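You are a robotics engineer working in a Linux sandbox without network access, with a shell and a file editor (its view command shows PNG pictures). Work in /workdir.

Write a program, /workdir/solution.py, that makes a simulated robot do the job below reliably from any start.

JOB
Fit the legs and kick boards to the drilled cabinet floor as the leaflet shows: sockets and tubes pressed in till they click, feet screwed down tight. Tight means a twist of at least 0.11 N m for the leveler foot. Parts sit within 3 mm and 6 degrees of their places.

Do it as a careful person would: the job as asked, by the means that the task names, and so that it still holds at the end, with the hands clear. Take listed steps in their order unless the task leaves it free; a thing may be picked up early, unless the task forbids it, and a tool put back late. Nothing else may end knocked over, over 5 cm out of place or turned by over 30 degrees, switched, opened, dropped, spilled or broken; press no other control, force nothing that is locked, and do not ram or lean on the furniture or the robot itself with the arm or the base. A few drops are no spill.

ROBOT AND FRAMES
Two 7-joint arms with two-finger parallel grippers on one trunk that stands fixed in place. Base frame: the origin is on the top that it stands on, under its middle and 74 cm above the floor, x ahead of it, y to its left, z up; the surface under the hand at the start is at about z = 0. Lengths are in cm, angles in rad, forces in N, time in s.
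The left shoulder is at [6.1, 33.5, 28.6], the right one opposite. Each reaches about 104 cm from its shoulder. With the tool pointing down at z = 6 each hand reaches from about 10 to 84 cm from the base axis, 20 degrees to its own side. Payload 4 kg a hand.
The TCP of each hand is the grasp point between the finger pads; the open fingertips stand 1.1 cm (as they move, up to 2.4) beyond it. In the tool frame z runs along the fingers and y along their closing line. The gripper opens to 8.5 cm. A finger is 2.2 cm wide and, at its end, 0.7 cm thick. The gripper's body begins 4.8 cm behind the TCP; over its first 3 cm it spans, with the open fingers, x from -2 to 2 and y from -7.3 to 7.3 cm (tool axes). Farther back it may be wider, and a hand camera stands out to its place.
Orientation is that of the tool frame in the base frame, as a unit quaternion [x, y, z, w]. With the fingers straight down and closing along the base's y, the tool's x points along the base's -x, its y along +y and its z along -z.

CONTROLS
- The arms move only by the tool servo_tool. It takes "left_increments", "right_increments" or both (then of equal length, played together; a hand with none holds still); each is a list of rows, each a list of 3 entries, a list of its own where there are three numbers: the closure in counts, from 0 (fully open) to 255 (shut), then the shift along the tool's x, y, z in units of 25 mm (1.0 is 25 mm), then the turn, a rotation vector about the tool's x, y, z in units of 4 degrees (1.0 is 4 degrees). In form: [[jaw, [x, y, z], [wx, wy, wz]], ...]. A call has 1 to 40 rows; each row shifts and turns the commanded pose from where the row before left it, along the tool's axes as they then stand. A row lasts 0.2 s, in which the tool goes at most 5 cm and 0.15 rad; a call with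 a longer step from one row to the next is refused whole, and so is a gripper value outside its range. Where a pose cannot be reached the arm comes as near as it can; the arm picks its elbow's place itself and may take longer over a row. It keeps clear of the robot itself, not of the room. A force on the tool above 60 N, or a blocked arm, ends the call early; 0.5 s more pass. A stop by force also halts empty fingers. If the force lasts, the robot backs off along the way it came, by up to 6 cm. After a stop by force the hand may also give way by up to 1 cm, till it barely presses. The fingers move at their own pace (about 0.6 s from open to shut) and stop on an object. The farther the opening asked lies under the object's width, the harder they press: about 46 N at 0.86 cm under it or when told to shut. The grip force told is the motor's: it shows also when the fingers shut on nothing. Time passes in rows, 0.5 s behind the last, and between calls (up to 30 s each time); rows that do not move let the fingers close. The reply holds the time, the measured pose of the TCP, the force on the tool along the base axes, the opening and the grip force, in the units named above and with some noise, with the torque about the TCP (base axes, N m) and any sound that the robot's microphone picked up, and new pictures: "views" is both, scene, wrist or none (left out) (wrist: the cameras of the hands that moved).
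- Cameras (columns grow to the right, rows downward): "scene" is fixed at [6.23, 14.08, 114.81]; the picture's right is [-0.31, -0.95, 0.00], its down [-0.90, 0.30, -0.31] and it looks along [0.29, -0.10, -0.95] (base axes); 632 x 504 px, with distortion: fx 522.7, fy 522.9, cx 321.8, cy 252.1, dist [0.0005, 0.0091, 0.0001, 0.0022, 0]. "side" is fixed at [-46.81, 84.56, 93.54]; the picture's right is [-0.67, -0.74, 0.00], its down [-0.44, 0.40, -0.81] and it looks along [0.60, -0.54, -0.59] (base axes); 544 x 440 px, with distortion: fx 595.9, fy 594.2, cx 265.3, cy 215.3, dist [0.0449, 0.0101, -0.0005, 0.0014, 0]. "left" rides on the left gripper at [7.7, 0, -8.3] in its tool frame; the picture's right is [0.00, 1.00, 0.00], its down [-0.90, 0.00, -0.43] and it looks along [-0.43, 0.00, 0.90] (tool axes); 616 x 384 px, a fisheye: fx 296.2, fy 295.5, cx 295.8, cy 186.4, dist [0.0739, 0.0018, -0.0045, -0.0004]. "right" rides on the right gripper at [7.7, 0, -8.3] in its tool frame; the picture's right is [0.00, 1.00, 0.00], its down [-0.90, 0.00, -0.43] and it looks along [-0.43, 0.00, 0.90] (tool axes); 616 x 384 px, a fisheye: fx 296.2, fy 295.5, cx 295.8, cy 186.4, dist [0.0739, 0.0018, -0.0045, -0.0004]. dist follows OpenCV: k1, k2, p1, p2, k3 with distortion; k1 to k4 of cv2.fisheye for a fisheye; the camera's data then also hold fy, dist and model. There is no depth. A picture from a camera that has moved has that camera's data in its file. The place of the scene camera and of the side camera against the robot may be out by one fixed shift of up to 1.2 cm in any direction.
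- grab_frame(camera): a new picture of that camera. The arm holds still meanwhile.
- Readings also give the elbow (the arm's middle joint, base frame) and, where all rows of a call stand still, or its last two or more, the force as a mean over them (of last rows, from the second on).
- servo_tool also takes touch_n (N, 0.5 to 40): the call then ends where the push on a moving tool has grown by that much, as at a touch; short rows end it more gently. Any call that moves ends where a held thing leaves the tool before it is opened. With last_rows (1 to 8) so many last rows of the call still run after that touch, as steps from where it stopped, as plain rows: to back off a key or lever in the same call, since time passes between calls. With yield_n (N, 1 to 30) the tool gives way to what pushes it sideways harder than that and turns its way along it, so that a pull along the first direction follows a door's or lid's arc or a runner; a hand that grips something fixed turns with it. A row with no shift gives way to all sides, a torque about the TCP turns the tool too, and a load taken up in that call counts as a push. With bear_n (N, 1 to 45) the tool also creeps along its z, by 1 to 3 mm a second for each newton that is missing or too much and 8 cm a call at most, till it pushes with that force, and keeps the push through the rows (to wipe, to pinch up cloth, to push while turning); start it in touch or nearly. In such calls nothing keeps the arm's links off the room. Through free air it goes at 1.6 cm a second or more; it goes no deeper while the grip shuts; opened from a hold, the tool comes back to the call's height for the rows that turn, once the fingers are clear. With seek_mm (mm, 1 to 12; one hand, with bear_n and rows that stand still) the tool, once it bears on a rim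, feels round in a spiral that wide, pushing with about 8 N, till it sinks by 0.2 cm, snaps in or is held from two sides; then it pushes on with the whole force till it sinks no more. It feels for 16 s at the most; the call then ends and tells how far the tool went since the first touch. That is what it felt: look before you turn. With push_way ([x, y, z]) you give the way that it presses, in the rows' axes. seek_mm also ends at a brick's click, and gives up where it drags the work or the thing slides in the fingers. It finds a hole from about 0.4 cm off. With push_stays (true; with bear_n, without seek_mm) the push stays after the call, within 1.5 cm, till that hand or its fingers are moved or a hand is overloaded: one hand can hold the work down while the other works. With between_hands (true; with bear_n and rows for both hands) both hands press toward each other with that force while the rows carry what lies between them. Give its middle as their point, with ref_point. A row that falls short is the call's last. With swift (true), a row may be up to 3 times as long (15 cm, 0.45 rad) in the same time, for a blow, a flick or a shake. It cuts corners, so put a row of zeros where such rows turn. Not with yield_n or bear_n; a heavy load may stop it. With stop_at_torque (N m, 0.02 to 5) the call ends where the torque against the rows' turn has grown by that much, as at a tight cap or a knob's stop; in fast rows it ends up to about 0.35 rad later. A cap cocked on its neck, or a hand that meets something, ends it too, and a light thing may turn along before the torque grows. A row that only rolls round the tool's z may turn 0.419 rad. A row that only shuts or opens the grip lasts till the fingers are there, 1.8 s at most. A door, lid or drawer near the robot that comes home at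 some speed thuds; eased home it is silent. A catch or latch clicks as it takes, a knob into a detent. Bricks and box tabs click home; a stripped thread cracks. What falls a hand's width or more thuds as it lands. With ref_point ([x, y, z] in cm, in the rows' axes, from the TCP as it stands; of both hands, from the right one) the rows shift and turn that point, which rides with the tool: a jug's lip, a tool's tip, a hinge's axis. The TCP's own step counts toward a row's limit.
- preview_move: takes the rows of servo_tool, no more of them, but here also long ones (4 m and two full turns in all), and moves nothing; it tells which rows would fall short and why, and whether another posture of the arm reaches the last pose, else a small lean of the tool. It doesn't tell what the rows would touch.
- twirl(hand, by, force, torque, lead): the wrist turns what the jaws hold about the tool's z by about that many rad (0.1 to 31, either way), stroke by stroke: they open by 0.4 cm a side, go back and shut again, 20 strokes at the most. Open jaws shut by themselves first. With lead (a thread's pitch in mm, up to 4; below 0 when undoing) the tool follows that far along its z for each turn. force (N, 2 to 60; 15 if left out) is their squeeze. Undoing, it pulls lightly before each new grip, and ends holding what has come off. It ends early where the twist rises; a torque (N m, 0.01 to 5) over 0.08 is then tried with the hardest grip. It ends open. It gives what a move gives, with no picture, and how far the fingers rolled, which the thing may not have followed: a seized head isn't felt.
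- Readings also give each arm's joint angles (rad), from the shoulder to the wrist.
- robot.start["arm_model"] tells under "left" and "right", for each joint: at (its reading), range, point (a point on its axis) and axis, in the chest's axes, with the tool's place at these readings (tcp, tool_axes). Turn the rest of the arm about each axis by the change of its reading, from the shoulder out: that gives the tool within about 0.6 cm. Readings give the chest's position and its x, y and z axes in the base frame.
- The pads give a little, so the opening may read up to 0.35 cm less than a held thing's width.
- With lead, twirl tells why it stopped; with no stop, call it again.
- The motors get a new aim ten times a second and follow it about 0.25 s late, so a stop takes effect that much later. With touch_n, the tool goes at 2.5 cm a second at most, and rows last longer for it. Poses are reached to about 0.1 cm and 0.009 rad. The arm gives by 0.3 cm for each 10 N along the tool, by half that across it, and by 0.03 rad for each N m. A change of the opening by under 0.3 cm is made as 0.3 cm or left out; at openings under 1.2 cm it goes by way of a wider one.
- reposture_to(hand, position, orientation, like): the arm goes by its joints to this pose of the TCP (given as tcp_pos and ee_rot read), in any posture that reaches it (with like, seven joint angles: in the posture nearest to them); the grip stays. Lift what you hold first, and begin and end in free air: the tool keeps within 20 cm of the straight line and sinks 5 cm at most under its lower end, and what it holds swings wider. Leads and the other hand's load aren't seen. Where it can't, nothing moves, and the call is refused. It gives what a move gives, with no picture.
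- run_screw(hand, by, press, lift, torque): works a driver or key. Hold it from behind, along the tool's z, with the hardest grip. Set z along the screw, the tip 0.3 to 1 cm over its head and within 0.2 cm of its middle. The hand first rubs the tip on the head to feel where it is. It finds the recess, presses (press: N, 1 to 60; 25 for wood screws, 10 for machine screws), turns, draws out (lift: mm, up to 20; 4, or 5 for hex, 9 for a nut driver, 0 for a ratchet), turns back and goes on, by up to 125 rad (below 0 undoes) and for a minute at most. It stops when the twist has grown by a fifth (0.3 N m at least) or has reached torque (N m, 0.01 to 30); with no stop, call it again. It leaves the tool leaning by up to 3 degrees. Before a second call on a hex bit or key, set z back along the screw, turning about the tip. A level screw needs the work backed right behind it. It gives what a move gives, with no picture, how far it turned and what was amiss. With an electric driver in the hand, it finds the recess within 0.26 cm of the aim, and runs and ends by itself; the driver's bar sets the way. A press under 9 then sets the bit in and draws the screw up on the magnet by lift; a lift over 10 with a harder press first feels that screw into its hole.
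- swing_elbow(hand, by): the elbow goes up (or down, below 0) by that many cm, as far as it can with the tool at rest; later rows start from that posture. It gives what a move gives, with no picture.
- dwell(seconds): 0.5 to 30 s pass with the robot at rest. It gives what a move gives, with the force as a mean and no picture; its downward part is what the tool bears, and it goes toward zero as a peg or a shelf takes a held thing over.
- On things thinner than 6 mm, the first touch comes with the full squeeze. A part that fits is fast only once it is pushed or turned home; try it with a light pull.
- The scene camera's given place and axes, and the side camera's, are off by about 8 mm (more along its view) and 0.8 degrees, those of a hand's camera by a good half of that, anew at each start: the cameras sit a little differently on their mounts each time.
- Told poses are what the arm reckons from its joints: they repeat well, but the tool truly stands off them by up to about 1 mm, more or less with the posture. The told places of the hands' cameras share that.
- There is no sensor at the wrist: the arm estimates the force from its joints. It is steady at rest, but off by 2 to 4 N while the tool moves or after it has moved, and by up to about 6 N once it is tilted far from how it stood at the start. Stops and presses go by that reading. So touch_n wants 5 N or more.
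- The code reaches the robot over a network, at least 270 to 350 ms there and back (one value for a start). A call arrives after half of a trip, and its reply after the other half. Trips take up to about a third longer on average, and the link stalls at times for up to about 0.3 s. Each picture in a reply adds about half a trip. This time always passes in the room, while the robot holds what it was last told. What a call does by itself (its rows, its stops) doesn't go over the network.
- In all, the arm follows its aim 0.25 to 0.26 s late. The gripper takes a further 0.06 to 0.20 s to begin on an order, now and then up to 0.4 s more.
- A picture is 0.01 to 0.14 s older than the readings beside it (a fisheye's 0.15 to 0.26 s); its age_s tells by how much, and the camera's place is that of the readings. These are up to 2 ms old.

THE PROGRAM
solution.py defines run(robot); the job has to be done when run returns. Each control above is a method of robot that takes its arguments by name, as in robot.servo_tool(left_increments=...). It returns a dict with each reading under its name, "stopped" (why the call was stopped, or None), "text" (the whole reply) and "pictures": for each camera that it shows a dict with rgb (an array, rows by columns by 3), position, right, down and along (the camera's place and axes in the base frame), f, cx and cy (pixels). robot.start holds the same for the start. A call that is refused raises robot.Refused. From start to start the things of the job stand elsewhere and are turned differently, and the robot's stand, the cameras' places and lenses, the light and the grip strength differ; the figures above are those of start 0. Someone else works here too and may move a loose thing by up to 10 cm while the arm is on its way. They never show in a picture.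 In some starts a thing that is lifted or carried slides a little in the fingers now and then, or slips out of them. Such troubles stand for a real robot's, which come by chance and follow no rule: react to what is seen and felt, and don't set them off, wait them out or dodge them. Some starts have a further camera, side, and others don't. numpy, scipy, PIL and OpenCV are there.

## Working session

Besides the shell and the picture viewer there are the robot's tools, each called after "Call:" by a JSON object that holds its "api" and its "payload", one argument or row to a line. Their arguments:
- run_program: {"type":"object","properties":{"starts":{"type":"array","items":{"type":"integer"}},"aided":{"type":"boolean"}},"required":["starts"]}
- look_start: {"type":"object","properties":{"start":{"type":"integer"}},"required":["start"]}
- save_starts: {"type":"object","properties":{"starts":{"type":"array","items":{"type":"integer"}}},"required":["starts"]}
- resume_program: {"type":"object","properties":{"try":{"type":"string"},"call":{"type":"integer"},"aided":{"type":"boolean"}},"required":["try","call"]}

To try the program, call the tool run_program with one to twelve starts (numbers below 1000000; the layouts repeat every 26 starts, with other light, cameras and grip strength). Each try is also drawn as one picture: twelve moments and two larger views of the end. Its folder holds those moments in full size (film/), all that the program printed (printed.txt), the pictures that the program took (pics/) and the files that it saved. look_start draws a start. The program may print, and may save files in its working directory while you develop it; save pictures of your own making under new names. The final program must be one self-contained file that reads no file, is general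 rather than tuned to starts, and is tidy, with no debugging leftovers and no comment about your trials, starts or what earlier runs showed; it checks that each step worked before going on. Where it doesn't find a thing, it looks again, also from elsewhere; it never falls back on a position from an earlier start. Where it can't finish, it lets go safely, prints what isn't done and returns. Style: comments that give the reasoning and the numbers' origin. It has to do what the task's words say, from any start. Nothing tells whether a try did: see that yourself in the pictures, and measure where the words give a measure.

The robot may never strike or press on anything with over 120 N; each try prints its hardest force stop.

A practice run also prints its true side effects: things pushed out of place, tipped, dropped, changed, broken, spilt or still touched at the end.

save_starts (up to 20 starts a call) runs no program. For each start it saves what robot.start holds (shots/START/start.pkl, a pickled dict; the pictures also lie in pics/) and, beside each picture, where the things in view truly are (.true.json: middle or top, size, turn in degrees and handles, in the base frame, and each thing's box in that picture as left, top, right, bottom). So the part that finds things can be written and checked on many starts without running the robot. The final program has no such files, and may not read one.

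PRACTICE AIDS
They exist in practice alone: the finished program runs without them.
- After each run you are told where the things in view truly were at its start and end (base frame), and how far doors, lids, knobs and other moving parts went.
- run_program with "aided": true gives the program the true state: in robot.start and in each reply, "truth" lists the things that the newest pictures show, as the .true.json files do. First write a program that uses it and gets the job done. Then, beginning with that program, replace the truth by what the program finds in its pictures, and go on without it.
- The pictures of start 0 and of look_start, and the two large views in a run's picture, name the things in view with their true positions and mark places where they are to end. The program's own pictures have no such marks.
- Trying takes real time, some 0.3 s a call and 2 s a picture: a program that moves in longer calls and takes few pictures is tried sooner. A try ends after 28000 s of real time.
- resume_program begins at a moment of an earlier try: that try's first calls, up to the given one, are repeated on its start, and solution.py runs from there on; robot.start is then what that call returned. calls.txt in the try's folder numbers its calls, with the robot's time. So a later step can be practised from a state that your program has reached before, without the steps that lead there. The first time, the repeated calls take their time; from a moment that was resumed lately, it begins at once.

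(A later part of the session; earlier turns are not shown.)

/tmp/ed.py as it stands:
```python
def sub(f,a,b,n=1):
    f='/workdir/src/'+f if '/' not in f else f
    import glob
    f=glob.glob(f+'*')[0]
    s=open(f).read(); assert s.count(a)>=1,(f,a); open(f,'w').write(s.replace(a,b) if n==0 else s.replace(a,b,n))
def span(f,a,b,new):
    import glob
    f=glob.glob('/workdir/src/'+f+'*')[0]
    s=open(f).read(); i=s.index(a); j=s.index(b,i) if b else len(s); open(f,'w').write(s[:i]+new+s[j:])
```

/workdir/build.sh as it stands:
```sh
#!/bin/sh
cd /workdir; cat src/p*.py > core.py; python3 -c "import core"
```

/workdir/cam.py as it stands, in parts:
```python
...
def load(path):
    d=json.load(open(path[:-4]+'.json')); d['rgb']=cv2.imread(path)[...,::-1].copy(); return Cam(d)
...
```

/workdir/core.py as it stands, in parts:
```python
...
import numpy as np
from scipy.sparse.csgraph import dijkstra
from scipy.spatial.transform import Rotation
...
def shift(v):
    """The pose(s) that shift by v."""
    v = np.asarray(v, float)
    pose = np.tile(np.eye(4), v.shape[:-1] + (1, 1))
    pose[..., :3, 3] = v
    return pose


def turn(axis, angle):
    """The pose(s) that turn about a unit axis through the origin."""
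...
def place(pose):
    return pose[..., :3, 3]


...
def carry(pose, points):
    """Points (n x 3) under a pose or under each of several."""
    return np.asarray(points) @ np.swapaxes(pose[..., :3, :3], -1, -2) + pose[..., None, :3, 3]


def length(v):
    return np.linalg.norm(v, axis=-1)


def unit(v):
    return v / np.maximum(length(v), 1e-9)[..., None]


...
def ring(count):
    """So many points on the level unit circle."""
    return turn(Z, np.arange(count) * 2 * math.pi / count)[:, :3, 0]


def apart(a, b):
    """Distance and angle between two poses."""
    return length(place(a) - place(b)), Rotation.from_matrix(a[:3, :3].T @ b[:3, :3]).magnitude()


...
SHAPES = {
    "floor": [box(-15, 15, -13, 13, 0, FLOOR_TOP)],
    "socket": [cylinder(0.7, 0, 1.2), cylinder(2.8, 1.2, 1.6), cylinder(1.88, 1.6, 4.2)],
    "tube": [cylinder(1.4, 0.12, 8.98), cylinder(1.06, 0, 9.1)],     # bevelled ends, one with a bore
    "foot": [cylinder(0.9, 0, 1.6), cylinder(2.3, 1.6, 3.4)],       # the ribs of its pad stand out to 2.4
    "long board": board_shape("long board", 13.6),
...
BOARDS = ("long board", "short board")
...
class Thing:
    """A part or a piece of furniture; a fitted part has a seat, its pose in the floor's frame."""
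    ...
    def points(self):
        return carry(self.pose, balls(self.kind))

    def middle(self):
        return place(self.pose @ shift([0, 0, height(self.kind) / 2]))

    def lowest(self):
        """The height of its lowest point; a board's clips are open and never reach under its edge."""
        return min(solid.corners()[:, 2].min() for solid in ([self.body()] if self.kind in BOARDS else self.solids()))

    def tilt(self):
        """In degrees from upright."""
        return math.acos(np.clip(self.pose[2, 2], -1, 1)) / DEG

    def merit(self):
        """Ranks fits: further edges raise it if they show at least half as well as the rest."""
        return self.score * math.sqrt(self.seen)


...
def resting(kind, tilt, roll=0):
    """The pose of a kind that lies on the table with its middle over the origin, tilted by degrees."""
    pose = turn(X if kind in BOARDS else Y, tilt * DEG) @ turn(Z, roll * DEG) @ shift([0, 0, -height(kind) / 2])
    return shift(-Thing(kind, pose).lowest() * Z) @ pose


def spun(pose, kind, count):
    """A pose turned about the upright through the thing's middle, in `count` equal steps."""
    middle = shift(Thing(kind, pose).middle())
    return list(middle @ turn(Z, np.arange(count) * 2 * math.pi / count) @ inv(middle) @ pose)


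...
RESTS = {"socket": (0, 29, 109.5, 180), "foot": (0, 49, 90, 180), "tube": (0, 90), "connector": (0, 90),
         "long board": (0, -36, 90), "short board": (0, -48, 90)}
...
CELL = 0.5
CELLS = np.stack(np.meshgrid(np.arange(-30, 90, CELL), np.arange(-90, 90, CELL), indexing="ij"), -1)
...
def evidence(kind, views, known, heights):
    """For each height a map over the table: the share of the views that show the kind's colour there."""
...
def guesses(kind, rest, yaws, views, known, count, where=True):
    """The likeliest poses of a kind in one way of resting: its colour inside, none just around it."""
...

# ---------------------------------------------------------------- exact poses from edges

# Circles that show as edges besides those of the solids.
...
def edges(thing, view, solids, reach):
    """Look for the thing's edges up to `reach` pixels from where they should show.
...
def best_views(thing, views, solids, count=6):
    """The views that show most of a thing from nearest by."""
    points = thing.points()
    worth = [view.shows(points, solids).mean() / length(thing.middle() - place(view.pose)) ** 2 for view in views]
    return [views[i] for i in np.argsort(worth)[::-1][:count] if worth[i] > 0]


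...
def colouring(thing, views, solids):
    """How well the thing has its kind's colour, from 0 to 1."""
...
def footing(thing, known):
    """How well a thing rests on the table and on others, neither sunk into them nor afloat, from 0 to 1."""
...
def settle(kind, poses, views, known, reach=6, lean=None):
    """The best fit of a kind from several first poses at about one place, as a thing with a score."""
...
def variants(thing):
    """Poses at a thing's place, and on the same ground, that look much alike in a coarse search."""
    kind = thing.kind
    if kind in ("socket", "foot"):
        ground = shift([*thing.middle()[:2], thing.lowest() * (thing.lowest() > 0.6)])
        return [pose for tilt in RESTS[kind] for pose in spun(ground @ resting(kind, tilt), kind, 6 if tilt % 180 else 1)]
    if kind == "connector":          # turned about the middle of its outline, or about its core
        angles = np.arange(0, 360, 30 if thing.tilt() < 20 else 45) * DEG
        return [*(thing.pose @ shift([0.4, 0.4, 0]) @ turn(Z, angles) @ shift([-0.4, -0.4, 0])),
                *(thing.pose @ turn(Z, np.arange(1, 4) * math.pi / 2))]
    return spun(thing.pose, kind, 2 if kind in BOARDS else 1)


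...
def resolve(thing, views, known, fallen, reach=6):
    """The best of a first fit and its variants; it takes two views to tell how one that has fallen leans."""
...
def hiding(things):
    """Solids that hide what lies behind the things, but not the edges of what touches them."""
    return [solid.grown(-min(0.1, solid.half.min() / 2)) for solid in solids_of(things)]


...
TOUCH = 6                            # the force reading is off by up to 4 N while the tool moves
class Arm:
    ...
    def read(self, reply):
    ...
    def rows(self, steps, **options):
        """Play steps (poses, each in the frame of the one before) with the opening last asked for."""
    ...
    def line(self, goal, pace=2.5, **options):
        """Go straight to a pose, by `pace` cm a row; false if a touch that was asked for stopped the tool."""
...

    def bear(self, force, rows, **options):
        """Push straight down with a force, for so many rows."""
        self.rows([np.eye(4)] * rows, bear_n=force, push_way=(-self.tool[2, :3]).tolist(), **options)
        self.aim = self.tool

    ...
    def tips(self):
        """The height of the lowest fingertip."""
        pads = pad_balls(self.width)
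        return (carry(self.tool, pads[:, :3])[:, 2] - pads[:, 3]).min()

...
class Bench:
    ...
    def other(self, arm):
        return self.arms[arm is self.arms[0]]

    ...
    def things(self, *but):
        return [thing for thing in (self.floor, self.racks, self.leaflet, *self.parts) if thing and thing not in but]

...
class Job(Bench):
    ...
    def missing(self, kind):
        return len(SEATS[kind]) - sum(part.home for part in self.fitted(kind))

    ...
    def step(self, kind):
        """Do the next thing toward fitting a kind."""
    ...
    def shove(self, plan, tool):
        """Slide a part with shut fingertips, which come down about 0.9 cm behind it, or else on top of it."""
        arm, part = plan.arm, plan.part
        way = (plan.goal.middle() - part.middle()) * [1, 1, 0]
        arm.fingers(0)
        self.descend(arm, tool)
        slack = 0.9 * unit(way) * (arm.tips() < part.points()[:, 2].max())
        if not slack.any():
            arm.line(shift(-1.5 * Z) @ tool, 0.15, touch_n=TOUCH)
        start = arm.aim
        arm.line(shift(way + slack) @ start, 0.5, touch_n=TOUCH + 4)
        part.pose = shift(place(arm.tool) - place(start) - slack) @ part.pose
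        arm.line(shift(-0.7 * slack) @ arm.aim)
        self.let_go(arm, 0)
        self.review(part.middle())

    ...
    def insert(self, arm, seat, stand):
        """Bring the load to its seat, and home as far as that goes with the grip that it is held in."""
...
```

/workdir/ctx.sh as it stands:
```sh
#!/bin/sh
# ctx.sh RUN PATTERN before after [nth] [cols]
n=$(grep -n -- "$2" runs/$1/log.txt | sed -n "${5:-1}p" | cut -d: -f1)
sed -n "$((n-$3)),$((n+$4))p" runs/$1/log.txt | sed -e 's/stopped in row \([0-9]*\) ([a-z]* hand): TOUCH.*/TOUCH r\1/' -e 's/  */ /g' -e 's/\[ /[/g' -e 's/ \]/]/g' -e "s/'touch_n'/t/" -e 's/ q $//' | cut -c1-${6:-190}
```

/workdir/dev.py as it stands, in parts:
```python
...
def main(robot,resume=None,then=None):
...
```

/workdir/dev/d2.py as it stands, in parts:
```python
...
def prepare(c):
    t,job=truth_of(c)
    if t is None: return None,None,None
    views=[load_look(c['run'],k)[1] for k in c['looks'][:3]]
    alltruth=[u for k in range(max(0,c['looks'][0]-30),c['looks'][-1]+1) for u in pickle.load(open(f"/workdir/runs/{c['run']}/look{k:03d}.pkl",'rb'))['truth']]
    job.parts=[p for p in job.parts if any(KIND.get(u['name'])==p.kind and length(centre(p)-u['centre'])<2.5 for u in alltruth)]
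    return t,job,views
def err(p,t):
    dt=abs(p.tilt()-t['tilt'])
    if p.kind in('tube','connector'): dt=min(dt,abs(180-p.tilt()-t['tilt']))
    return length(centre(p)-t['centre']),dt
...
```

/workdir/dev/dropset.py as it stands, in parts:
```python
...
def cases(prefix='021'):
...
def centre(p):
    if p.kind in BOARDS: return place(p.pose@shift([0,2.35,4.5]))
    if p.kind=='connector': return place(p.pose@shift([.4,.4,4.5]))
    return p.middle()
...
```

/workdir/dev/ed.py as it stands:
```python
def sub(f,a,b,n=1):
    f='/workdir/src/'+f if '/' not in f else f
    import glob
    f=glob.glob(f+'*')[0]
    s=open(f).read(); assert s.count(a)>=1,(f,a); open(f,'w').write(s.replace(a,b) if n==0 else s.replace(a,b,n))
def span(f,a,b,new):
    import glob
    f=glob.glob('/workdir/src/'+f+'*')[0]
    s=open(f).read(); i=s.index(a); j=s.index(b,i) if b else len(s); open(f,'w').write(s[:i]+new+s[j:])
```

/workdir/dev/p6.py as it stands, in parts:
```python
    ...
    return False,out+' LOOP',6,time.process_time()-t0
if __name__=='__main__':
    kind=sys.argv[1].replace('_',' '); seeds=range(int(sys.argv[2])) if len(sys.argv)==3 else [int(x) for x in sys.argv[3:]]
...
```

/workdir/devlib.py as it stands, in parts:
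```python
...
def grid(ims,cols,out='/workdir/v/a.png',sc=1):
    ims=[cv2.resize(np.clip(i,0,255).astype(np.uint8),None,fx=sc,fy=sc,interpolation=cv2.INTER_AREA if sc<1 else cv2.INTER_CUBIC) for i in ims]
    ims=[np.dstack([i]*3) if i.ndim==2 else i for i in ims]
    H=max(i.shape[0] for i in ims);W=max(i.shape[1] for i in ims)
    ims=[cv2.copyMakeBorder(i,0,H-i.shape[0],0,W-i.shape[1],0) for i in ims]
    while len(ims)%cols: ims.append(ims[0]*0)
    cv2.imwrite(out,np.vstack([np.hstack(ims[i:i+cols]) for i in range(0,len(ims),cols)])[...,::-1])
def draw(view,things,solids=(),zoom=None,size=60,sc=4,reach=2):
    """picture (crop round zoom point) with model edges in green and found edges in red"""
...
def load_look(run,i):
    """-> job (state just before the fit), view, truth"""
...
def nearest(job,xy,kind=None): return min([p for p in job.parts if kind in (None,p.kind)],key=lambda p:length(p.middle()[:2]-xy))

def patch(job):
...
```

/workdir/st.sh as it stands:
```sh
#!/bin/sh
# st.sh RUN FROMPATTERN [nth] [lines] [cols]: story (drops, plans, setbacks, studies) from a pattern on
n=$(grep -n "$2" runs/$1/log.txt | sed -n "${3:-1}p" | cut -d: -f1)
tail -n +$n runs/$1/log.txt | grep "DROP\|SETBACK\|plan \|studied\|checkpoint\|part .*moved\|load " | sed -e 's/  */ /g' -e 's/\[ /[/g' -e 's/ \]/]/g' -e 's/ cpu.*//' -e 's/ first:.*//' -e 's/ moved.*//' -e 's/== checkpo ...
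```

```bash
cd /workdir && sed -n 40,64p runs/024_start323/log.txt | grep socket | cut -c1-150; ./st.sh 024_start323 "checkpoint" 3 20 170;  ./ctx.sh 024_start333 "have not got" 14 1 1 170; ./ctx.sh 024_start314 "not where it was" 6 1 1 170
```

```text
  socket [ 40.38 -29.54   2.34] tilt 0.3 sc 0.72 ERR [-0.02 -0.04  0.04] ttilt 0
  socket [ 20.7 -32.5   2.3] tilt 2.6 sc 0.59 ERR [-0.   0.1  0.1] ttilt 6
  socket [ 31.72 -28.98   2.17] tilt 174.6 sc 0.45 ERR [-0.08  0.52 -0.13] ttilt 0
  socket [ -8.28 -16.01   2.05] tilt 1.7 sc 0.49 ERR [ 0.32  0.09 -0.05] ttilt 0
== checkpoint 38 socket t 122.0 cpu 37
> step socket
  > choose socket
== 97 socket t 256.7
 plan left cost 0.5 grip 0.0 [-8.28 -16.01 2.05] -> [21.64 -19.05 2.68] seat tilt 0 z [-0.02 0.02 -1.] [-0. -0. -1.] open 6.35 5.15
 part socket [-8.65 -16.17 2.13] tilt 1.0 sc 0.66 ERR [-0.05 -0.07 0.03] ttilt 0
 load socket [21.57 -19.1 5.93] tilt 0.3 sc 0.62 ERR [-0.03 -0.1 0.03] ttilt 1 change [-0.06 0.08 0.03] [-0.2 0. -0.]
== 116 socket t 291.6
 plan left cost 18.9 grip 3.0 [31.72 -28.98 2.17] -> [28.83 -9.27 4.25] STAGE tilt 110 z [-0.53 -0.5 -0.69] [0.3 0.3 -0.9] open 8.2 7.0
 part socket [31.33 -29.01 2.12] tilt 179.7 sc 0.35 ERR [-0.47 0.49 -0.18] ttilt 0
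 load socket [28.98 -9.11 7.85] tilt 109.4 sc 0.18 ERR [0.18 0.09 -0.25] ttilt 70 change [0.12 -0.01 0.02] [0. 0.1 0.]
 !! SETBACK a socket has been set down by feel
 part tube [1.56 -16.62 1.41] tilt 89.8 sc 0.58 ERR [-0.04 -0.02 0.01] ttilt 90
 part foot [31.79 -38.05 1.78] tilt 1.0 sc 0.63 ERR [-0.01 -0.05 0.08] ttilt 0
 part short board [27.36 20.24 4.42] tilt 0.0 sc 0.51 ERR [-0.14 0.04 -0.08] ttilt 0 dyaw -0.1
 part tube [46.16 -38.28 1.42] tilt 90.3 sc 0.73 ERR [-0.04 0.12 0.02] ttilt 90
 part connector [31.07 9.87 4.45] tilt 0.0 sc 0.64 ERR [-0.03 0.07 -0.05] ttilt 0 dyaw -0.2
 part tube [1.63 -16.6 1.49] tilt 89.4 sc 0.66 ERR [0.03 0. 0.09] ttilt 90
 part foot [44.5 -55.34 1.71] tilt 0.5 sc 0.79 ERR [0. 0.06 0.01] ttilt 0
 part foot [31.8 -38. 1.88] tilt 1.3 sc 0.69 ERR [0. -0. 0.18] ttilt 0
 part foot [34.42 -58.42 1.8] tilt 3.2 sc 0.84 ERR [-0.08 -0.02 0.1] ttilt 0
 part foot [32.44 -48.55 1.77] tilt 5.2 sc 0.70 ERR [-0.16 0.05 0.07] ttilt 5
 part tube [2.9 -43.34 1.44] tilt 89.6 sc 0.60 ERR [0. 0.06 0.04] ttilt 90
 floor True floor [37.23 -2.57 0.91] tilt 0.0 sc 0.77 ERR [-0.07 0.03 0.01] ttilt 0 dyaw 0.1 change [0.01 0.04 0.01] [-0.01 -0.02 -0.01]
== checkpoint 75 socket t 222.8 cpu 37
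> step socket
 > choose socket
 plan left cost 1.1 grip 0.8 [18.29 -32.5 2.13] -> [28.35 -10.8 2.71] seat tilt 0 z [-0.11 -0.12 -0.99] [-0.17 -0.02 -0.98] open 6.35 5.15
 > come_for 
 #76 225s L servo1 at [43.18 -13.24 11.56] off [-0.03 0.06 0.02] F [0.6 0.2 -0.9] w 6.36
 #77 228s L repos at [18.44 -32.37 11.71] off [0.02 0.01 0.02] F [1.1 1.3 -0.7] w 6.36 q [1.3 0.9 0. 1. -0.2 1.1 -2.1] 
 #78 look 20 left
 part socket [18.32 -32.53 2.16] tilt 0.9 sc 0.62 ERR [0.02 0.07 0.06] ttilt 0 moved [0.03 -0.03 0.03]
 > pick_up 
 #79 231s L servo7 {t: 12} at [18.49 -32.33 8.22] off [0.03 0.01 0.03] F [-1.6 0.9 1.] w 6.36
 #80 233s L servo7 {t: 8} at [18.48 -32.3 4.73] off [0.04 -0.02 0.02] F [-0.7 1.5 1.9] w 6.36
 #81 235s L servo1 at [18.49 -32.32 4.78] off [0.03 0. -0.03] F [-0.6 1.4 1.9] w 0.0
 !! SETBACK the fingers have not got a socket as they should
> recover
 #240 597s L servo1 at [28.94 52.12 43.4] off [-0.06 -0.01 -0.01] F [-0.9 -2.4 -1.6] w 3.85
 #241 601s R repos at [48.42 -23.26 32.57] off [0.01 0.03 -0.02] F [0.8 -1.1 -0.2] w 4.25 q [0.2 0.3 0. 1.5 0. 1.3 -0.2] 
 #242 604s R repos at [28.85 -52.14 43.37] off [0.02 -0. 0.03] F [0.9 -1.1 -1.2] w 4.25 q [-0.6 -0.1 0.1 1.6 0. 1.6 -0.] 
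 #243 609s L repos at [28.78 45.58 14.87] off [0.02 -0.02 -0.02] F [-0.6 -0.3 -0.9] w 3.85 q [-1.5 0.5 -1.3 2.3 0.6 0.8 -0.3] 
 #244 look 49 left
 part long board [28.68 47.91 4.48] tilt 0.0 sc 0.00 ERR [-5.72 -6.09 1.98] ttilt 38 dyaw -0.2 moved [0. 0. 0.]
 !! SETBACK a long board is not where it was
> recover
```

```bash
cd /workdir && cat > dev/a1.py <<'E'
import sys; sys.path.insert(0,'/workdir')
from devlib import *
import re
def survey_views(run):
    log=open(f'/workdir/runs/{run}/log.txt').read().split('== checkpoint')
    n=len(re.findall(r'look \d+',log[0])); k=int(log[1].split()[0])
    job=patch(pickle.load(open(f'/workdir/runs/{run}/state{k:04d}.pkl','rb'))); views=[]
    for i in range(n):
        j,v,tr=load_look(run,i); v.arm=[a for a in job.arms if a.side==v.arm.side][0]; views.append(v)
    return job,views
if __name__=='__main__':
    run=sys.argv[1]; p=np.array(sys.argv[2:5],float)
    job,views=survey_views(run)
    part=nearest(job,p[:2]); known=job.things(part)
    true=Thing('socket',shift(p-[0,0,2.1]))
    for name,pose in (('true',true.pose),('found',part.pose)):
        t=settle('socket',[pose],views,known); bv=best_views(t,views,hiding(known))
        print(name,t.middle(),t.tilt(),'score',t.score,'seen',t.seen,'merit',t.merit(),'col',colouring(t,bv,hiding(known)),'foot',footing(t,known))
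    known=[job.floor,job.racks,job.leaflet]+[u for u in job.parts if u.kind in BOARDS]
    for g in guesses('socket',resting('socket',0),np.zeros(1),views,known,14):
        if length(place(g)[:2]-p[:2])<3:
            t=settle('socket',[g],views,known); print('guess',place(g),t.middle(),t.tilt(),t.score); t=resolve(t,views,known,False); print(t.middle(),t.tilt(),t.score)
    grid([draw(v,[t],hiding(known),zoom=p,size=30,sc=5) for t in (true,part) for v in bv[:4]],4)
E
python3 dev/a1.py 024_start326 33.3 -39.5 2.3;
```

```text
true [ 33.29 -39.53   2.33] 1.1493271076100884 score 0.7487696646382841 seen 446.0509269553772 merit 15.813953751925723 col 0.92906326 foot 1.0
found [ 33.31 -39.12   1.92] 174.74266990955195 score 0.49220013146190555 seen 385.7906482020343 merit 9.667575519393065 col 0.9712896 foot 0.9860053986408496
guess [ 33.5 -38.5   0. ] [ 33.56 -38.48   2.09] 7.5459628485688794 0.3120547282990175
[ 33.37 -38.95   2.01] 177.27648707380828 0.46981509869173993
guess [ 33.5 -41.5   0. ] [ 33.54 -41.66   2.09] 5.551363669071611 0.18709891791334013
[ 33.66 -41.66   2.39] 116.78727186015286 0.24985471529592462
```

View /workdir/v/a.png

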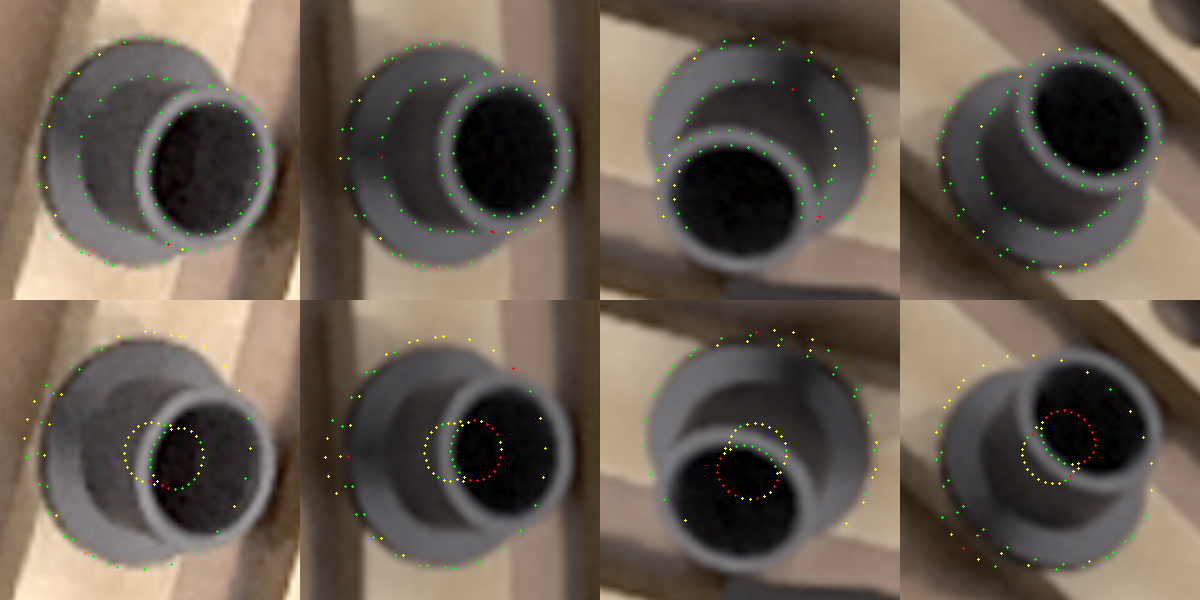

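```bash
cd /workdir && cp -r src src_024 && python3 - <<'E'
exec(open('/workdir/dev/ed.py').read())
sub('p3','''    if kind in ("socket", "foot"):
        ground = shift([*thing.middle()[:2], thing.lowest() * (thing.lowest() > 0.6)])
        return [pose for tilt in RESTS[kind] for pose in spun(ground @ resting(kind, tilt), kind, 6 if tilt % 180 else 1)]
''','''    if kind in ("socket", "foot"):   # in all its rests, and upright a little aside: a shadow draws the colour search off
        ground = shift([*thing.middle()[:2], thing.lowest() * (thing.lowest() > 0.6)])
        poses = [pose for tilt in RESTS[kind] for pose in spun(resting(kind, tilt), kind, 6 if tilt % 180 else 1)]
        return ground @ np.array([*poses, *shift(0.8 * ring(6))])
''')
E
./build.sh; python3 dev/a1.py 024_start326 33.3 -39.5 2.3 | tail -4;python3 dev/a1.py 024_start326 41.8 -39.5 2.3 | tail -4; python3 dev/a1.py 024_start323 31.8 -29.5 2.3 | tail -4; ./ctx.sh 024_start335 "SHOVE" 3 18 1 200; grep -n "plan " runs/024_start335/log.txt | sed -n 17,22p | cut -c1-200
```

```text
guess [ 33.5 -38.5   0. ] [ 33.56 -38.48   2.09] 7.5459628485688794 0.3120547282990175
[ 33.29 -39.65   2.18] 1.8345713809677757 0.713309938124326
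guess [ 33.5 -41.5   0. ] [ 33.54 -41.66   2.09] 5.551363669071611 0.18709891791334013
[ 33.03 -40.76   2.06] 4.375792202586644 0.25158205136257517
guess [ 41.5 -38.5   0. ] [ 41.42 -38.59   2.03] 7.036562653670006 0.3201840413967159
[ 41.93 -39.55   2.28] 0.9819498473018176 0.7432450347568239
guess [ 42.  -41.5   0. ] [ 42.08 -41.6    2.05] 2.801730635675538 0.18097177301153183
[ 41.88 -41.76   2.53] 114.37076508785103 0.2918226737285719
guess [ 31.5 -28.5   0. ] [ 31.53 -28.56   2.01] 4.368760205874811 0.32740258482189355
[ 31.8  -29.55   2.31] 1.296075933529459 0.6936442284105191
guess [ 32.  -31.5   0. ] [ 32.11 -31.52   2.04] 3.8389203411970283 0.23862275921905945
[ 31.98 -31.56   2.43] 111.4267319944649 0.30854005808730045
> step tube
 > check_ends tube
 > choose tube
 plan left cost 13.9 grip 8.0 [38.65 -13.84 1.41] -> [59.64 -14.47 1.41] SHOVE tilt 90 z [0. -0. -1.] [0. -0. -1.] open 0.0 0.0
 > come_for 
 #215 555s L servo1 at [28.92 52.12 43.39] off [-0.02 -0.01 0.03] F [0. -2.1 -0.1] w 4.19
 #216 559s R repos at [54.74 -19.93 35.51] off [-0.01 0.03 -0.04] F [1.3 -0.3 -0.2] w 4.25 q [0.3 0.4 -0. 1.2 0. 1.5 1.] 
 #217 563s R repos at [28.88 -52.12 43.41] off [0.02 -0.01 0.02] F [1.2 -0.9 0.6] w 4.25 q [-0.7 -0.1 0. 1.6 0. 1.6 -0.] 
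 #218 568s L repos at [51.72 26.57 31.65] off [-0. 0.07 0.03] F [-0.4 -0.8 -0.1] w 4.19 q [0.2 0.3 0. 1.4 0. 1.3 1.1] 
 #219 572s L repos at [38.58 -13.85 13.09] off [0.06 0.01 -0.01] F [1. -0.8 1.2] w 4.19 q [1. 0.8 0. 1.3 -0. 1.1 2.2] 
 #220 look 45 left
 part tube [38.75 -13.83 1.41] tilt 89.8 sc 0.65 ERR [0.15 -0.03 0.01] ttilt 90 moved [0.1 0.01 0.]
 > shove 
 #221 574s L servo1 at [38.62 -13.84 13.08] off [0.02 0. 0.] F [1. -0.7 1.1] w 0.0
 #222 576s L servo7 {t: 12} at [38.71 -13.85 9.5] off [0.04 0.02 0.08] F [0.1 -1.2 1.4] w 0.0
 #223 578s L servo7 {t: 8} at [38.75 -13.84 6.09] off [-0. 0.01 -0.01] F [1.4 -2.1 1.] w 0.0
 #224 581s L servo11 {t: 6} at [38.77 -13.87 5.16] off [-0.02 0.04 -0.58] F [1.1 -1.2 2.4] w 0.0 q TOUCH r11
 #225 590s L servo40 {t: 10} at [58.75 -14.38 5.12] off [-0.08 -0.11 0.04] F [0.7 -1.7 -0.1] w 0.0
 #226 592s L servo2 {t: 10} at [59.79 -14.38 5.1] off [-0.13 -0.14 0.06] F [1.1 -1.2 0.3] w 0.0
 #227 593s L servo1 at [59.76 -14.4 5.1] off [-0.1 -0.12 0.06] F [1. -1.1 0.3] w 0.0
 #228 594s L servo1 at [59.76 -14.39 5.09] off [-0.1 -0.13 0.07] F [1.1 -1.1 0.4] w 0.0
 #229 595s L servo4 at [59.72 -14.43 12.11] off [-0.06 -0.09 0.05] F [1. -2.2 -0.4] w 0.0
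743:    plan right cost 12.3 grip 8.0 [ 39.87 -13.96   1.43] -> [ 54.87 -14.15   1.43] SHOVE tilt 90 z [-0. -0. -1.] [-0. -0. -1.] open 0.0 0.0
796:    plan right cost 12.4 grip 8.0 [ 39.92 -13.96   1.41] -> [ 54.92 -14.12   1.41] SHOVE tilt 90 z [-0. -0. -1.] [-0. -0. -1.] open 0.0 0.0
849:    plan right cost 12.3 grip 8.0 [ 39.94 -13.96   1.44] -> [ 54.94 -14.18   1.44] SHOVE tilt 90 z [-0. -0. -1.] [-0. -0. -1.] open 0.0 0.0
902:    plan right cost 12.7 grip 8.0 [ 39.98 -14.03   1.51] -> [ 51.98 -14.01   1.51] SHOVE tilt 91 z [-0. -0. -1.] [-0. -0. -1.] open 0.0 0.0
960:    plan right cost 5.9 grip 0.9 [ 40.98 -13.94   1.47] -> [ 52.98 -13.95   1.47] SHOVE tilt 90 z [-0.34  0.   -0.94] [-0.34  0.   -0.94] open 0.0 0.0
999:    plan right cost 3.5 grip 1.2 [ 53.76 -13.79   1.4 ] -> [43.35 27.52  6.83] seat tilt 0 z [-0.5   0.   -0.87] [-0.38  0.78 -0.5 ] open 5.4 4.199999999999999
```

```bash
cd /workdir && grep -n "checkpoint" runs/024_start335/log.txt | sed -n 9,13p; python3 - <<'E'
exec(open('/workdir/dev/ed.py').read())
sub('p7','''        slack = 0.9 * unit(way) * (arm.tips() < part.points()[:, 2].max())
        if not slack.any():
            arm.line(shift(-1.5 * Z) @ tool, 0.15, touch_n=TOUCH)
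        start = arm.aim
        arm.line(shift(way + slack) @ start, 0.5, touch_n=TOUCH + 4)
        part.pose = shift(place(arm.tool) - place(start) - slack) @ part.pose
        arm.line(shift(-0.7 * slack) @ arm.aim)
''','''        if arm.tips() < part.points()[:, 2].max():
            arm.line(shift(way + 0.9 * unit(way)) @ tool, 0.5, touch_n=TOUCH + 4)
            arm.line(shift(-0.9 * unit(way)) @ arm.aim)
        else:                        # the pads grip better than the table, as long as they keep pressing
            arm.line(shift(-1.5 * Z) @ tool, 0.15, touch_n=TOUCH)
            arm.bear(TOUCH + 2, 4)
            arm.bear(TOUCH + 2, math.ceil(length(way) / 0.7), way)
        part.pose = shift((place(arm.tool) - place(tool)) * [1, 1, 0]) @ part.pose
''')
sub('p4','''    def bear(self, force, rows, **options):
        """Push straight down with a force, for so many rows."""
        self.rows([np.eye(4)] * rows, bear_n=force, push_way=(-self.tool[2, :3]).tolist(), **options)
''','''    def bear(self, force, rows, way=0 * Z):
        """Push straight down with a force for so many rows, in which the tool goes by a level way."""
        self.rows([shift(way @ self.aim[:3, :3] / rows)] * rows, bear_n=force, push_way=(-self.tool[2, :3]).tolist())
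''')
E
./build.sh; cat > solution.py <<'E'
import sys; sys.path.insert(0,'/workdir')
import dev, core
def go(job):
    for _ in range(3):
        if job.missing('tube'): job.step('tube')
def run(robot): dev.main(robot, resume=('024_start335', 214), then=go)
E
ls runs/024_start335/state02*
```

```text
324:== checkpoint 195 tube t 507.6 cpu 51
357:== checkpoint 214 tube t 542.3 cpu 52
412:== checkpoint 244 tube t 645.3 cpu 70
465:== checkpoint 270 tube t 735.0 cpu 89
518:== checkpoint 296 tube t 821.1 cpu 108
runs/024_start335/state0214.pkl
runs/024_start335/state0244.pkl
runs/024_start335/state0270.pkl
runs/024_start335/state0296.pkl
```

Call:
{"api": "resume_program", "payload": {
  "try": "024_start335",
  "call": 214,
  "aided": true
}}

```text
start 335: the program ran to its end; ended at 716 s after 60 calls; force stops 0; side effects: none; picture: runs/025_start335/film.png
truly, at the start (base frame, cm): drilled cabinet floor middle [35.3, 18.6, 0.9], turned 86.0 degrees; long kick board middle [43.4, 53.0, 4.5], turned -158.0 degrees; short kick board middle [26.1, 40.1, 4.5], turned -180.0 degrees; corner connector middle [15.2, 25.3, 4.5], turned -88.0 degrees; leveler socket middle [3.8, -12.4, 2.1], turned -131.0 degrees; leveler socket middle [14.5, -4.0, 2.1], turned -79.0 degrees; leveler socket middle [23.8, -35.2, 2.1], turned 73.0 degrees; leveler socket middle [50.4, -9.5, 2.3], turned -90.0 degrees; leveler tube middle [38.6, -13.8, 1.4], turned -92.0 degrees; leveler tube middle [13.2, 6.3, 1.4], turned -169.0 degrees; leveler tube middle [49.1, -38.3, 1.4], turned -109.0 degrees; leveler tube middle [33.8, -35.7, 1.4], turned -62.0 degrees; leveler foot middle [30.5, -13.4, 1.7], turned -84.0 degrees; leveler foot middle [31.1, -21.7,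 1.8], turned -170.0 degrees; leveler foot middle [39.3, -20.7, 1.7], turned 157.0 degrees; leveler foot middle [40.8, -35.3, 1.7], turned 174.0 degrees
truly, at the end (base frame, cm): drilled cabinet floor middle [35.3, 18.5, 0.9], turned 86.0 degrees; long kick board middle [43.4, 53.0, 4.5], turned -158.0 degrees; short kick board middle [26.1, 40.1, 4.5], turned -180.0 degrees; corner connector middle [15.2, 25.3, 4.5], turned -88.0 degrees; leveler socket middle [28.4, 28.5, 2.7], turned -31.0 degrees; leveler socket middle [27.1, 9.6, 2.7], turned 156.0 degrees; leveler socket middle [43.4, 27.5, 2.7], turned 8.0 degrees; leveler socket middle [42.1, 8.5, 2.7], turned -34.0 degrees; leveler tube middle [15.1, -0.3, 4.6], turned 106.0 degrees; leveler tube middle [42.1, 8.5, 6.9], turned -63.0 degrees; leveler tube middle [28.4, 28.5, 6.9], turned 13.0 degrees; leveler tube middle [27.1, 9.6, 6.9], turned -17.0 degrees; leveler foot middle [30.5, -13.4, 1.7], turned -84.0 degrees; leveler foot middle [31.1, -21.7, 1.8], turned -170.0 degrees; leveler foot middle [39.3, -20.7, 1.7], turned 157.0 degrees; leveler foot middle [40.9, -35.4, 1.7], turned -179.0 degrees
b)
    ~~~~~~~~~~~~~~~~~~~~~~^^^^^
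  File "solution.py", line 5, in go
    if job.missing('tube'): job.step('tube')
                            ~~~~~~~~^^^^^^^^
  File "/workdir/dev.py", line 39, in g
    r=f(self,*a,**k)
  File "/workdir/core.py", line 1897, in step
    return self.set_down(plan.arm, plan.goal, plan.put)
           ~~~~~~~~~~~~~^^^^^^^^^^^^^^^^^^^^^^^^^^^^^^^
  File "/workdir/dev.py", line 39, in g
    r=f(self,*a,**k)
  File "/workdir/core.py", line 2104, in set_down
    raise Setback(f"a {part.kind} has been set down by feel")
core.Setback: a tube has been set down by feel

t 715.6 calls 274 cpu 19
```

```bash
cd /workdir && ./ctx.sh 025_start335 "> shove" 0 12 1 200; ./st.sh 025_start335 checkpoint 2 20 200; ./ctx.sh 025_start335 "by feel" 14 0 1 200
```

```text
 > shove 
 #221 571s L servo1 at [38.66 -13.85 13.1] off [-0.02 0.01 -0.02] F [0.4 -2. 0.5] w 0.0
 #222 573s L servo7 {t: 12} at [38.82 -13.81 9.53] off [-0.07 -0. 0.06] F [0.9 -0.8 -0.3] w 0.0
 #223 575s L servo7 {t: 8} at [38.73 -13.83 6.01] off [0.02 0.02 0.08] F [0.1 -1.1 -0.3] w 0.0
 #224 578s L servo10 {t: 6} at [38.78 -13.9 5.16] off [-0.03 0.09 -0.57] F [-1. -0.2 0.7] w 0.0 q TOUCH r10
 #225 580s L servo4 {'bear_n': 8} at [38.82 -14.04 5.15] off [-0.04 0.14 0.01] F [-1.2 -1. 8.5] w 0.0
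 #226 587s L servo30 {'bear_n': 8} at [59.79 -14.4 2.89] off [-0.08 -0.3 2.26] F [0.8 -1. -0.5] w 0.0
 #227 588s L servo1 at [59.77 -14.42 2.88] off [0.02 0.02 0.01] F [0.5 -0.7 -0.8] w 0.0
 #228 589s L servo4 at [59.67 -14.44 9.92] off [0.12 0.04 -0.03] F [-0.5 -2.3 -0.7] w 0.0
 > review 
 #229 591s L servo1 at [59.68 -14.45 9.89] off [0.11 0.05 -0.] F [-0.2 -2.5 -1.] w 5.24
 #230 594s L repos at [66.78 -5.58 41.08] off [-0.03 0. 0.06] F [2.9 -2.8 -1.2] w 5.24 q [0.6 0.9 -0.1 0.2 0.2 1.7 1.5] 
 #231 598s L repos at [59.19 36.77 46.72] off [0.04 -0.04 -0.07] F [-0.2 -1.5 -0.3] w 5.24 q [-0. 0.4 -0. 0.9 0.1 1.6 0.8] 
== 247 tube t 646.1
 part tube [55.3 -12.61 1.36] tilt 90.8 sc 0.54 ERR [0.3 0.09 -0.04] ttilt 90
 part tube [55.04 -12.7 1.37] tilt 90.6 sc 0.64 ERR [0.04 0. -0.03] ttilt 90
 part tube [54.93 -12.74 1.39] tilt 89.4 sc 0.55 ERR [-0.07 -0.04 -0.01] ttilt 90
 plan right cost 6.2 grip 1.6 [54.93 -12.74 1.39] -> [15. 0. 4.55] STAGE tilt 0 z [-0.54 0.06 -0.84] [-0.87 0. -0.5] open 5.4 4.199999999999999
 part tube [55.2 -12.74 1.4] tilt 89.0 sc 0.73 ERR [0.2 -0.04 -0.] ttilt 90
 load tube [14.78 0.13 7.94] tilt 1.7 sc 0.66 ERR [-0.12 0.23 -0.46] ttilt 2 change [-0.43 0.2 0.49] [0.4 -0.9 1.4]
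 !! SETBACK a tube has been set down by feel
 > pick_up 
 #264 693s R servo7 {t: 12} at [57.54 -13.5 6.75] off [-0. 0.01 0.03] F [0. -1. 0.5] w 5.42
 #265 695s R servo8 {t: 8} at [57.22 -12.56 3.38] off [0.04 -0.07 0.01] F [1.1 -1.1 1.1] w 5.42
 #266 697s R servo1 at [57.23 -12.56 3.41] off [0.03 -0.07 -0.02] F [1.1 -1. 1.1] w 2.79
 #267 698s R servo4 at [57.23 -12.64 10.42] off [0.03 0.01 -0.03] F [1.2 -1.1 0.1] w 2.79
 > set_down right tube 
 #268 704s R repos at [48.66 -20.4 22.03] off [0.02 0.01 0.01] F [1.8 -0.6 1.2] w 2.79 q [-0. 0.7 -0.2 1.3 -0.3 1.5 1.6] 
 #269 707s R repos at [16.99 -0.03 10.6] off [0.04 0.03 -0.03] F [1.6 -0.7 2.8] w 2.79 q [0.4 1. -0.6 1.6 -0.3 1.3 2.4] 
 #270 look 11 right
 load tube [14.78 0.13 7.94] tilt 1.7 sc 0.66 ERR [-0.12 0.23 -0.46] ttilt 2 change [-0.43 0.2 0.49] [0.4 -0.9 1.4]
 #271 709s R servo5 {t: 10} at [17.26 -0.22 8.19] off [-0.01 -0.01 -0.01] F [0. 0.2 1.6] w 2.79
 #272 713s R servo17 {t: 6} at [17.27 -0.21 6.67] off [-0.02 -0.02 -0.99] F [0.1 -0.2 3.4] w 2.79 q TOUCH r13
 #273 714s R servo1 at [17.27 -0.21 6.66] off [0. 0. 0.01] F [0.3 -0.3 2.8] w 4.25
 #274 716s R servo4 at [17.31 -0.36 13.69] off [-0.04 -0.02 -0.02] F [-0.5 -0.4 1.9] w 4.25
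 !! SETBACK a tube has been set down by feel
```

```bash
cd /workdir && cat dev/d2.py
grep -l "DROP.*board\|board has slipped" runs/*/log.txt | tr '\n' ' '
```

```text
# offline: fallen finder on the drop dataset
import sys,os; os.environ['OMP_NUM_THREADS']='1'; sys.path.insert(0,'/workdir/dev')
from dropset import *
import time, multiprocessing as mp
cv2.setNumThreads(1)
def prepare(c):
    t,job=truth_of(c)
    if t is None: return None,None,None
    views=[load_look(c['run'],k)[1] for k in c['looks'][:3]]
    alltruth=[u for k in range(max(0,c['looks'][0]-30),c['looks'][-1]+1) for u in pickle.load(open(f"/workdir/runs/{c['run']}/look{k:03d}.pkl",'rb'))['truth']]
    job.parts=[p for p in job.parts if any(KIND.get(u['name'])==p.kind and length(centre(p)-u['centre'])<2.5 for u in alltruth)]
    return t,job,views
def err(p,t):
    dt=abs(p.tilt()-t['tilt'])
    if p.kind in('tube','connector'): dt=min(dt,abs(180-p.tilt()-t['tilt']))
    return length(centre(p)-t['centre']),dt
def one(i):
    c=C[i]; t0=time.process_time(); t,job,views=prepare(c); kind=c['kind']
    if t is None: return i,'no truth',0,0,0
    seats=job.seats; n=len(job.loose(kind)); job.seats=lambda k:(seats(k)*9)[:len(job.loose(k))+(k==kind)]
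    found=job.find_parts(views,True); out='%s t%d z%.1f: '%(kind,t['tilt'],t['centre'][2])
    if not found: return i,out+'NONE',0,0,time.process_time()-t0
    p=found[0]; d,dt=err(p,t); out+='first d %.1f tilt %.0f sc %.2f'%(d,p.tilt(),p.score); good=d<.5 and dt<8; sc=p.score
    S=[s for s in c['studies'] if length(s[1]-t['centre'])<4]
    if S and d<4:
        job.refit_part(p,[load_look(c['run'],k)[1] for k in S[0][2]],True); d,dt=err(p,t); good=d<.5 and dt<8; sc=p.score
        out+=' | study d %.1f tilt %.0f sc %.2f'%(d,p.tilt(),p.score)
    return i,out,good,sc,time.process_time()-t0
if __name__=='__main__':
    pre=[a for a in sys.argv[1:] if a[0]=='0' and len(a)>2] or ['021']; C=[c for p in pre for c in cases(p)]
    which=[int(a) for a in sys.argv[1:] if a not in pre] or range(len(C))
    with mp.Pool(2) as P: R=P.map(one,which,1)
    for i,out,good,sc,t in R:
        if not good or sc<.45 or len(R)<15: print(i,'ok ' if good else 'BAD',out)
    print(sum(r[2] for r in R),'of',len(R),'cpu mean %.1f max %.1f'%(np.mean([r[4] for r in R]),max(r[4] for r in R)))
runs/019_start21/log.txt runs/021_start0/log.txt runs/021_start13/log.txt runs/021_start16/log.txt runs/021_start2/log.txt runs/021_start7/log.txt runs/021_start9/log.txt runs/022_start210/log.txt runs/022_start215/log.txt runs/023_start216/log.txt runs/023_start224/log.txt runs/023_start225/log.txt runs/023_start227/log.txt runs/023_start228/log.txt runs/023_start230/log.txt runs/024_start326/log.txt 
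```

```bash
cd /workdir && python3 - <<'E'
exec(open('/workdir/dev/ed.py').read())
sub('p3','''# ---------------------------------------------------------------- exact poses from edges
''','''def slabs(kind, views, known, where):
    """Likely poses of a board however it lies, as across the tubes: its colour all over it, none round its edges.

    Random poses at the places where that colour shows from all sides are improved by ever smaller random steps.
    """
    shares, dice = evidence(kind, views, known, np.arange(0, 26)) * where, np.random.default_rng(0)
    half, grid = SHAPES[kind][0].half, np.array([(x, 0, z) for x in np.linspace(-1, 1, 7) for z in (-1, 0, 1)])
    inside, around = grid * (half - 0.8), (grid * (half + 1.2))[np.abs(grid).max(1) == 1]
    weights = np.r_[np.full(len(inside), 1 / len(inside)), np.full(len(around), -0.6 / len(around))]

    def worth(poses):
        points = carry(poses, np.vstack([inside, around]))
        cells = np.moveaxis((points[..., :2] - CELLS[0, 0]) / CELL, -1, 0)
        return map_coordinates(shares, [points[..., 2], *cells], order=1) @ weights

    def astray(count, far, angle):
        poses = shift(dice.normal(0, far, (count, 3)))
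        poses[:, :3, :3] = Rotation.from_rotvec(dice.normal(0, angle, (count, 3))).as_matrix()
        return poses

    z, *cells = np.unravel_index(np.argsort(shares, None)[-6000:], shares.shape)
    poses = shift(np.c_[CELLS[tuple(cells)], z]) @ astray(len(z), 1, 3)
    for step, count in zip(np.geomspace(2.5, 0.2, 16), np.geomspace(200, 12, 16).astype(int)):
        poses = poses[np.argsort(-worth(poses))[:count]]
        trials = poses[:, None] @ np.vstack([[np.eye(4)], astray(60, step, step / 8)])
        poses = trials[np.arange(count), worth(trials).argmax(1)]
    found = []
    for pose in poses[worth(poses) > 0.3]:
        if not any(apart(pose, other)[0] < 1.5 and abs(pose[:3, 1] @ other[:3, 1]) > 0.95 for other in found):
            found.append(pose)
    return [[pose @ flip @ shift(-half[2] * Z) for flip in (np.eye(4), *(turn(axis, math.pi) for axis in (X, Y, Z)))]
            for pose in found[:4]]


# ---------------------------------------------------------------- exact poses from edges
''')
sub('p0','from scipy.sparse','from scipy.ndimage import map_coordinates\nfrom scipy.sparse')
E
./build.sh; cat > dev/b1.py <<'E'
import sys,os; os.environ['OMP_NUM_THREADS']='1'; sys.path.insert(0,'/workdir/dev')
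from d2 import *
def test(job,views,t,kind,show=None):
    known=job.things(); t0=time.process_time()
    S=slabs(kind,views,known,True); t1=time.process_time(); out=[]; F=[]
    for poses in S:
        p=settle(kind,poses,views,known,10,0.25); F.append(p); out.append('d0 %.1f d %.1f dt %.0f sc %.2f m %.1f'%(min(length(centre(Thing(kind,q))-t['centre']) for q in poses),*err(p,t),p.score,p.merit()))
    if show: grid([draw(v,[max(F,key=Thing.merit)],hiding(known),sc=1) for v in views[:4]],2)
    return '%s t%d z%.1f cpu %.1f %.1f: '%(kind,t['tilt'],t['centre'][2],t1-t0,time.process_time()-t1)+' | '.join(out)
if __name__=='__main__':
    job,v,tr=load_look('024_start326',57); t=[t for t in load_look('024_start326',56)[2] if 'long' in t['name']][0]
    views=[load_look('024_start326',k)[1] for k in range(55,66)]
    print(test(job,views,t,'long board')); print(test(job,views[:3],t,'long board',1))
    for pre in sys.argv[1:]:
        for c in cases(pre):
            if c['kind'] in BOARDS:
                t,job,views=prepare(c)
                if t: print(test(job,views,t,c['kind']))
E
python3 dev/b1.py 021 022 023 2>&1 | cut -c1-220
```

```text
long board t102 z11.7 cpu 2.8 0.7: d0 0.8 d 0.1 dt 0 sc 0.46 m 13.2
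long board t102 z11.7 cpu 0.9 0.7: d0 0.6 d 4.8 dt 24 sc 0.55 m 7.7 | d0 1.0 d 4.6 dt 21 sc 0.30 m 4.2
long board t87 z4.6 cpu 0.9 0.3: d0 0.2 d 0.1 dt 1 sc 0.53 m 10.6
short board t87 z3.7 cpu 0.9 0.3: d0 0.8 d 0.1 dt 0 sc 0.52 m 10.7
long board t38 z4.3 cpu 0.9 0.6: d0 13.4 d 13.2 dt 52 sc 0.06 m 0.8 | d0 1.7 d 0.9 dt 1 sc 0.33 m 5.4
short board t0 z6.3 cpu 0.9 0.3: d0 1.0 d 0.1 dt 0 sc 0.64 m 13.7
long board t0 z4.5 cpu 0.9 0.3: d0 1.2 d 0.1 dt 0 sc 0.64 m 13.4
short board t0 z6.3 cpu 0.9 0.3: d0 0.9 d 0.1 dt 0 sc 0.51 m 10.7
long board t0 z4.5 cpu 0.9 0.3: d0 1.0 d 0.1 dt 0 sc 0.53 m 10.8
short board t0 z4.5 cpu 0.9 0.3: d0 0.8 d 0.0 dt 1 sc 0.49 m 11.1
long board t25 z3.3 cpu 0.9 0.3: d0 0.4 d 0.6 dt 8 sc 0.36 m 6.0
short board t0 z4.5 cpu 1.0 0.3: d0 1.0 d 0.2 dt 0 sc 0.73 m 15.3
long board t0 z4.5 cpu 0.9 0.3: d0 1.0 d 0.1 dt 0 sc 0.67 m 13.5
short board t42 z2.2 cpu 0.9 0.3: d0 0.3 d 0.2 dt 1 sc 0.56 m 9.7
short board t0 z4.5 cpu 0.9 0.3: d0 0.7 d 0.1 dt 0 sc 0.55 m 12.3
long board t85 z4.2 cpu 0.9 1.1: d0 1.4 d 4.8 dt 11 sc 0.60 m 6.1 | d0 1.3 d 5.2 dt 37 sc 0.13 m 2.7 | d0 1.7 d 0.3 dt 4 sc 0.46 m 7.6 | d0 1.3 d 4.2 dt 26 sc 0.06 m 1.2
long board t23 z3.5 cpu 0.9 0.3: d0 0.7 d 0.1 dt 0 sc 0.68 m 13.3
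short board t90 z4.5 cpu 0.9 0.3: d0 0.8 d 0.2 dt 1 sc 0.57 m 11.0
long board t0 z4.5 cpu 0.8 0.3: d0 0.9 d 0.1 dt 0 sc 0.62 m 11.9
long board t0 z4.5 cpu 0.9 0.3: d0 0.7 d 0.1 dt 0 sc 0.54 m 9.9
short board t7 z4.2 cpu 0.9 0.3: d0 0.9 d 0.2 dt 0 sc 0.59 m 12.2
long board t0 z4.5 cpu 0.9 0.3: d0 0.7 d 0.1 dt 0 sc 0.58 m 13.6
short board t0 z4.5 cpu 0.9 0.3: d0 0.5 d 0.1 dt 0 sc 0.60 m 13.0
```

```bash
cd /workdir && cat > /tmp/t.py <<'E'
import sys; sys.path.insert(0,'/workdir/dev')
from d2 import *
job,v,tr=load_look('024_start326',57); t=[t for t in load_look('024_start326',56)[2] if 'long' in t['name']][0]
views=[load_look('024_start326',k)[1] for k in range(55,58)]; known=job.things(); kind='long board'; ims=[]
for poses in slabs(kind,views,known,True)[:1]:
  for q in poses:
    p=settle(kind,[q],views,known,10,.25); print(err(Thing(kind,q),t),err(p,t),'sc %.2f seen %.0f merit %.1f col %.2f'%(p.score,p.seen,p.merit(),colouring(p,views,hiding(known))))
    p=settle(kind,[p.pose],views,known,10,.25); print('   again',err(p,t),'sc %.2f seen %.0f merit %.1f col %.2f'%(p.score,p.seen,p.merit(),colouring(p,views,hiding(known))))
    ims+=[draw(v,[p],hiding(known),zoom=p.middle(),size=150,sc=1) for v in views]
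grid(ims,3)
E
python3 /tmp/t.py
```

```text
(np.float64(5.029387568688153), 15.847518678552532) (np.float64(4.773471872541366), 24.00024775138739) sc 0.55 seen 195 merit 7.7 col 0.81
   again (np.float64(4.77336624838745), 24.00359785987598) sc 0.55 seen 195 merit 7.7 col 0.81
(np.float64(0.6277267807266848), 8.152481321447468) (np.float64(0.6837718135416787), 6.8168020750765805) sc 0.36 seen 387 merit 7.1 col 0.89
   again (np.float64(0.7312362462194301), 7.065938915578144) sc 0.40 seen 386 merit 7.9 col 0.95
(np.float64(5.029387568688152), 8.152481321447453) (np.float64(4.775007094362234), 0.006578001340031392) sc 0.54 seen 197 merit 7.6 col 0.81
   again (np.float64(4.773541593191193), 0.007118995294746355) sc 0.54 seen 197 merit 7.6 col 0.81
(np.float64(0.627726780726684), 15.847518678552532) (np.float64(0.10562112616929528), 23.909510252420873) sc 0.28 seen 437 merit 5.8 col 0.62
   again (np.float64(0.1042062527173545), 23.97310352317419) sc 0.28 seen 437 merit 5.9 col 0.63
```

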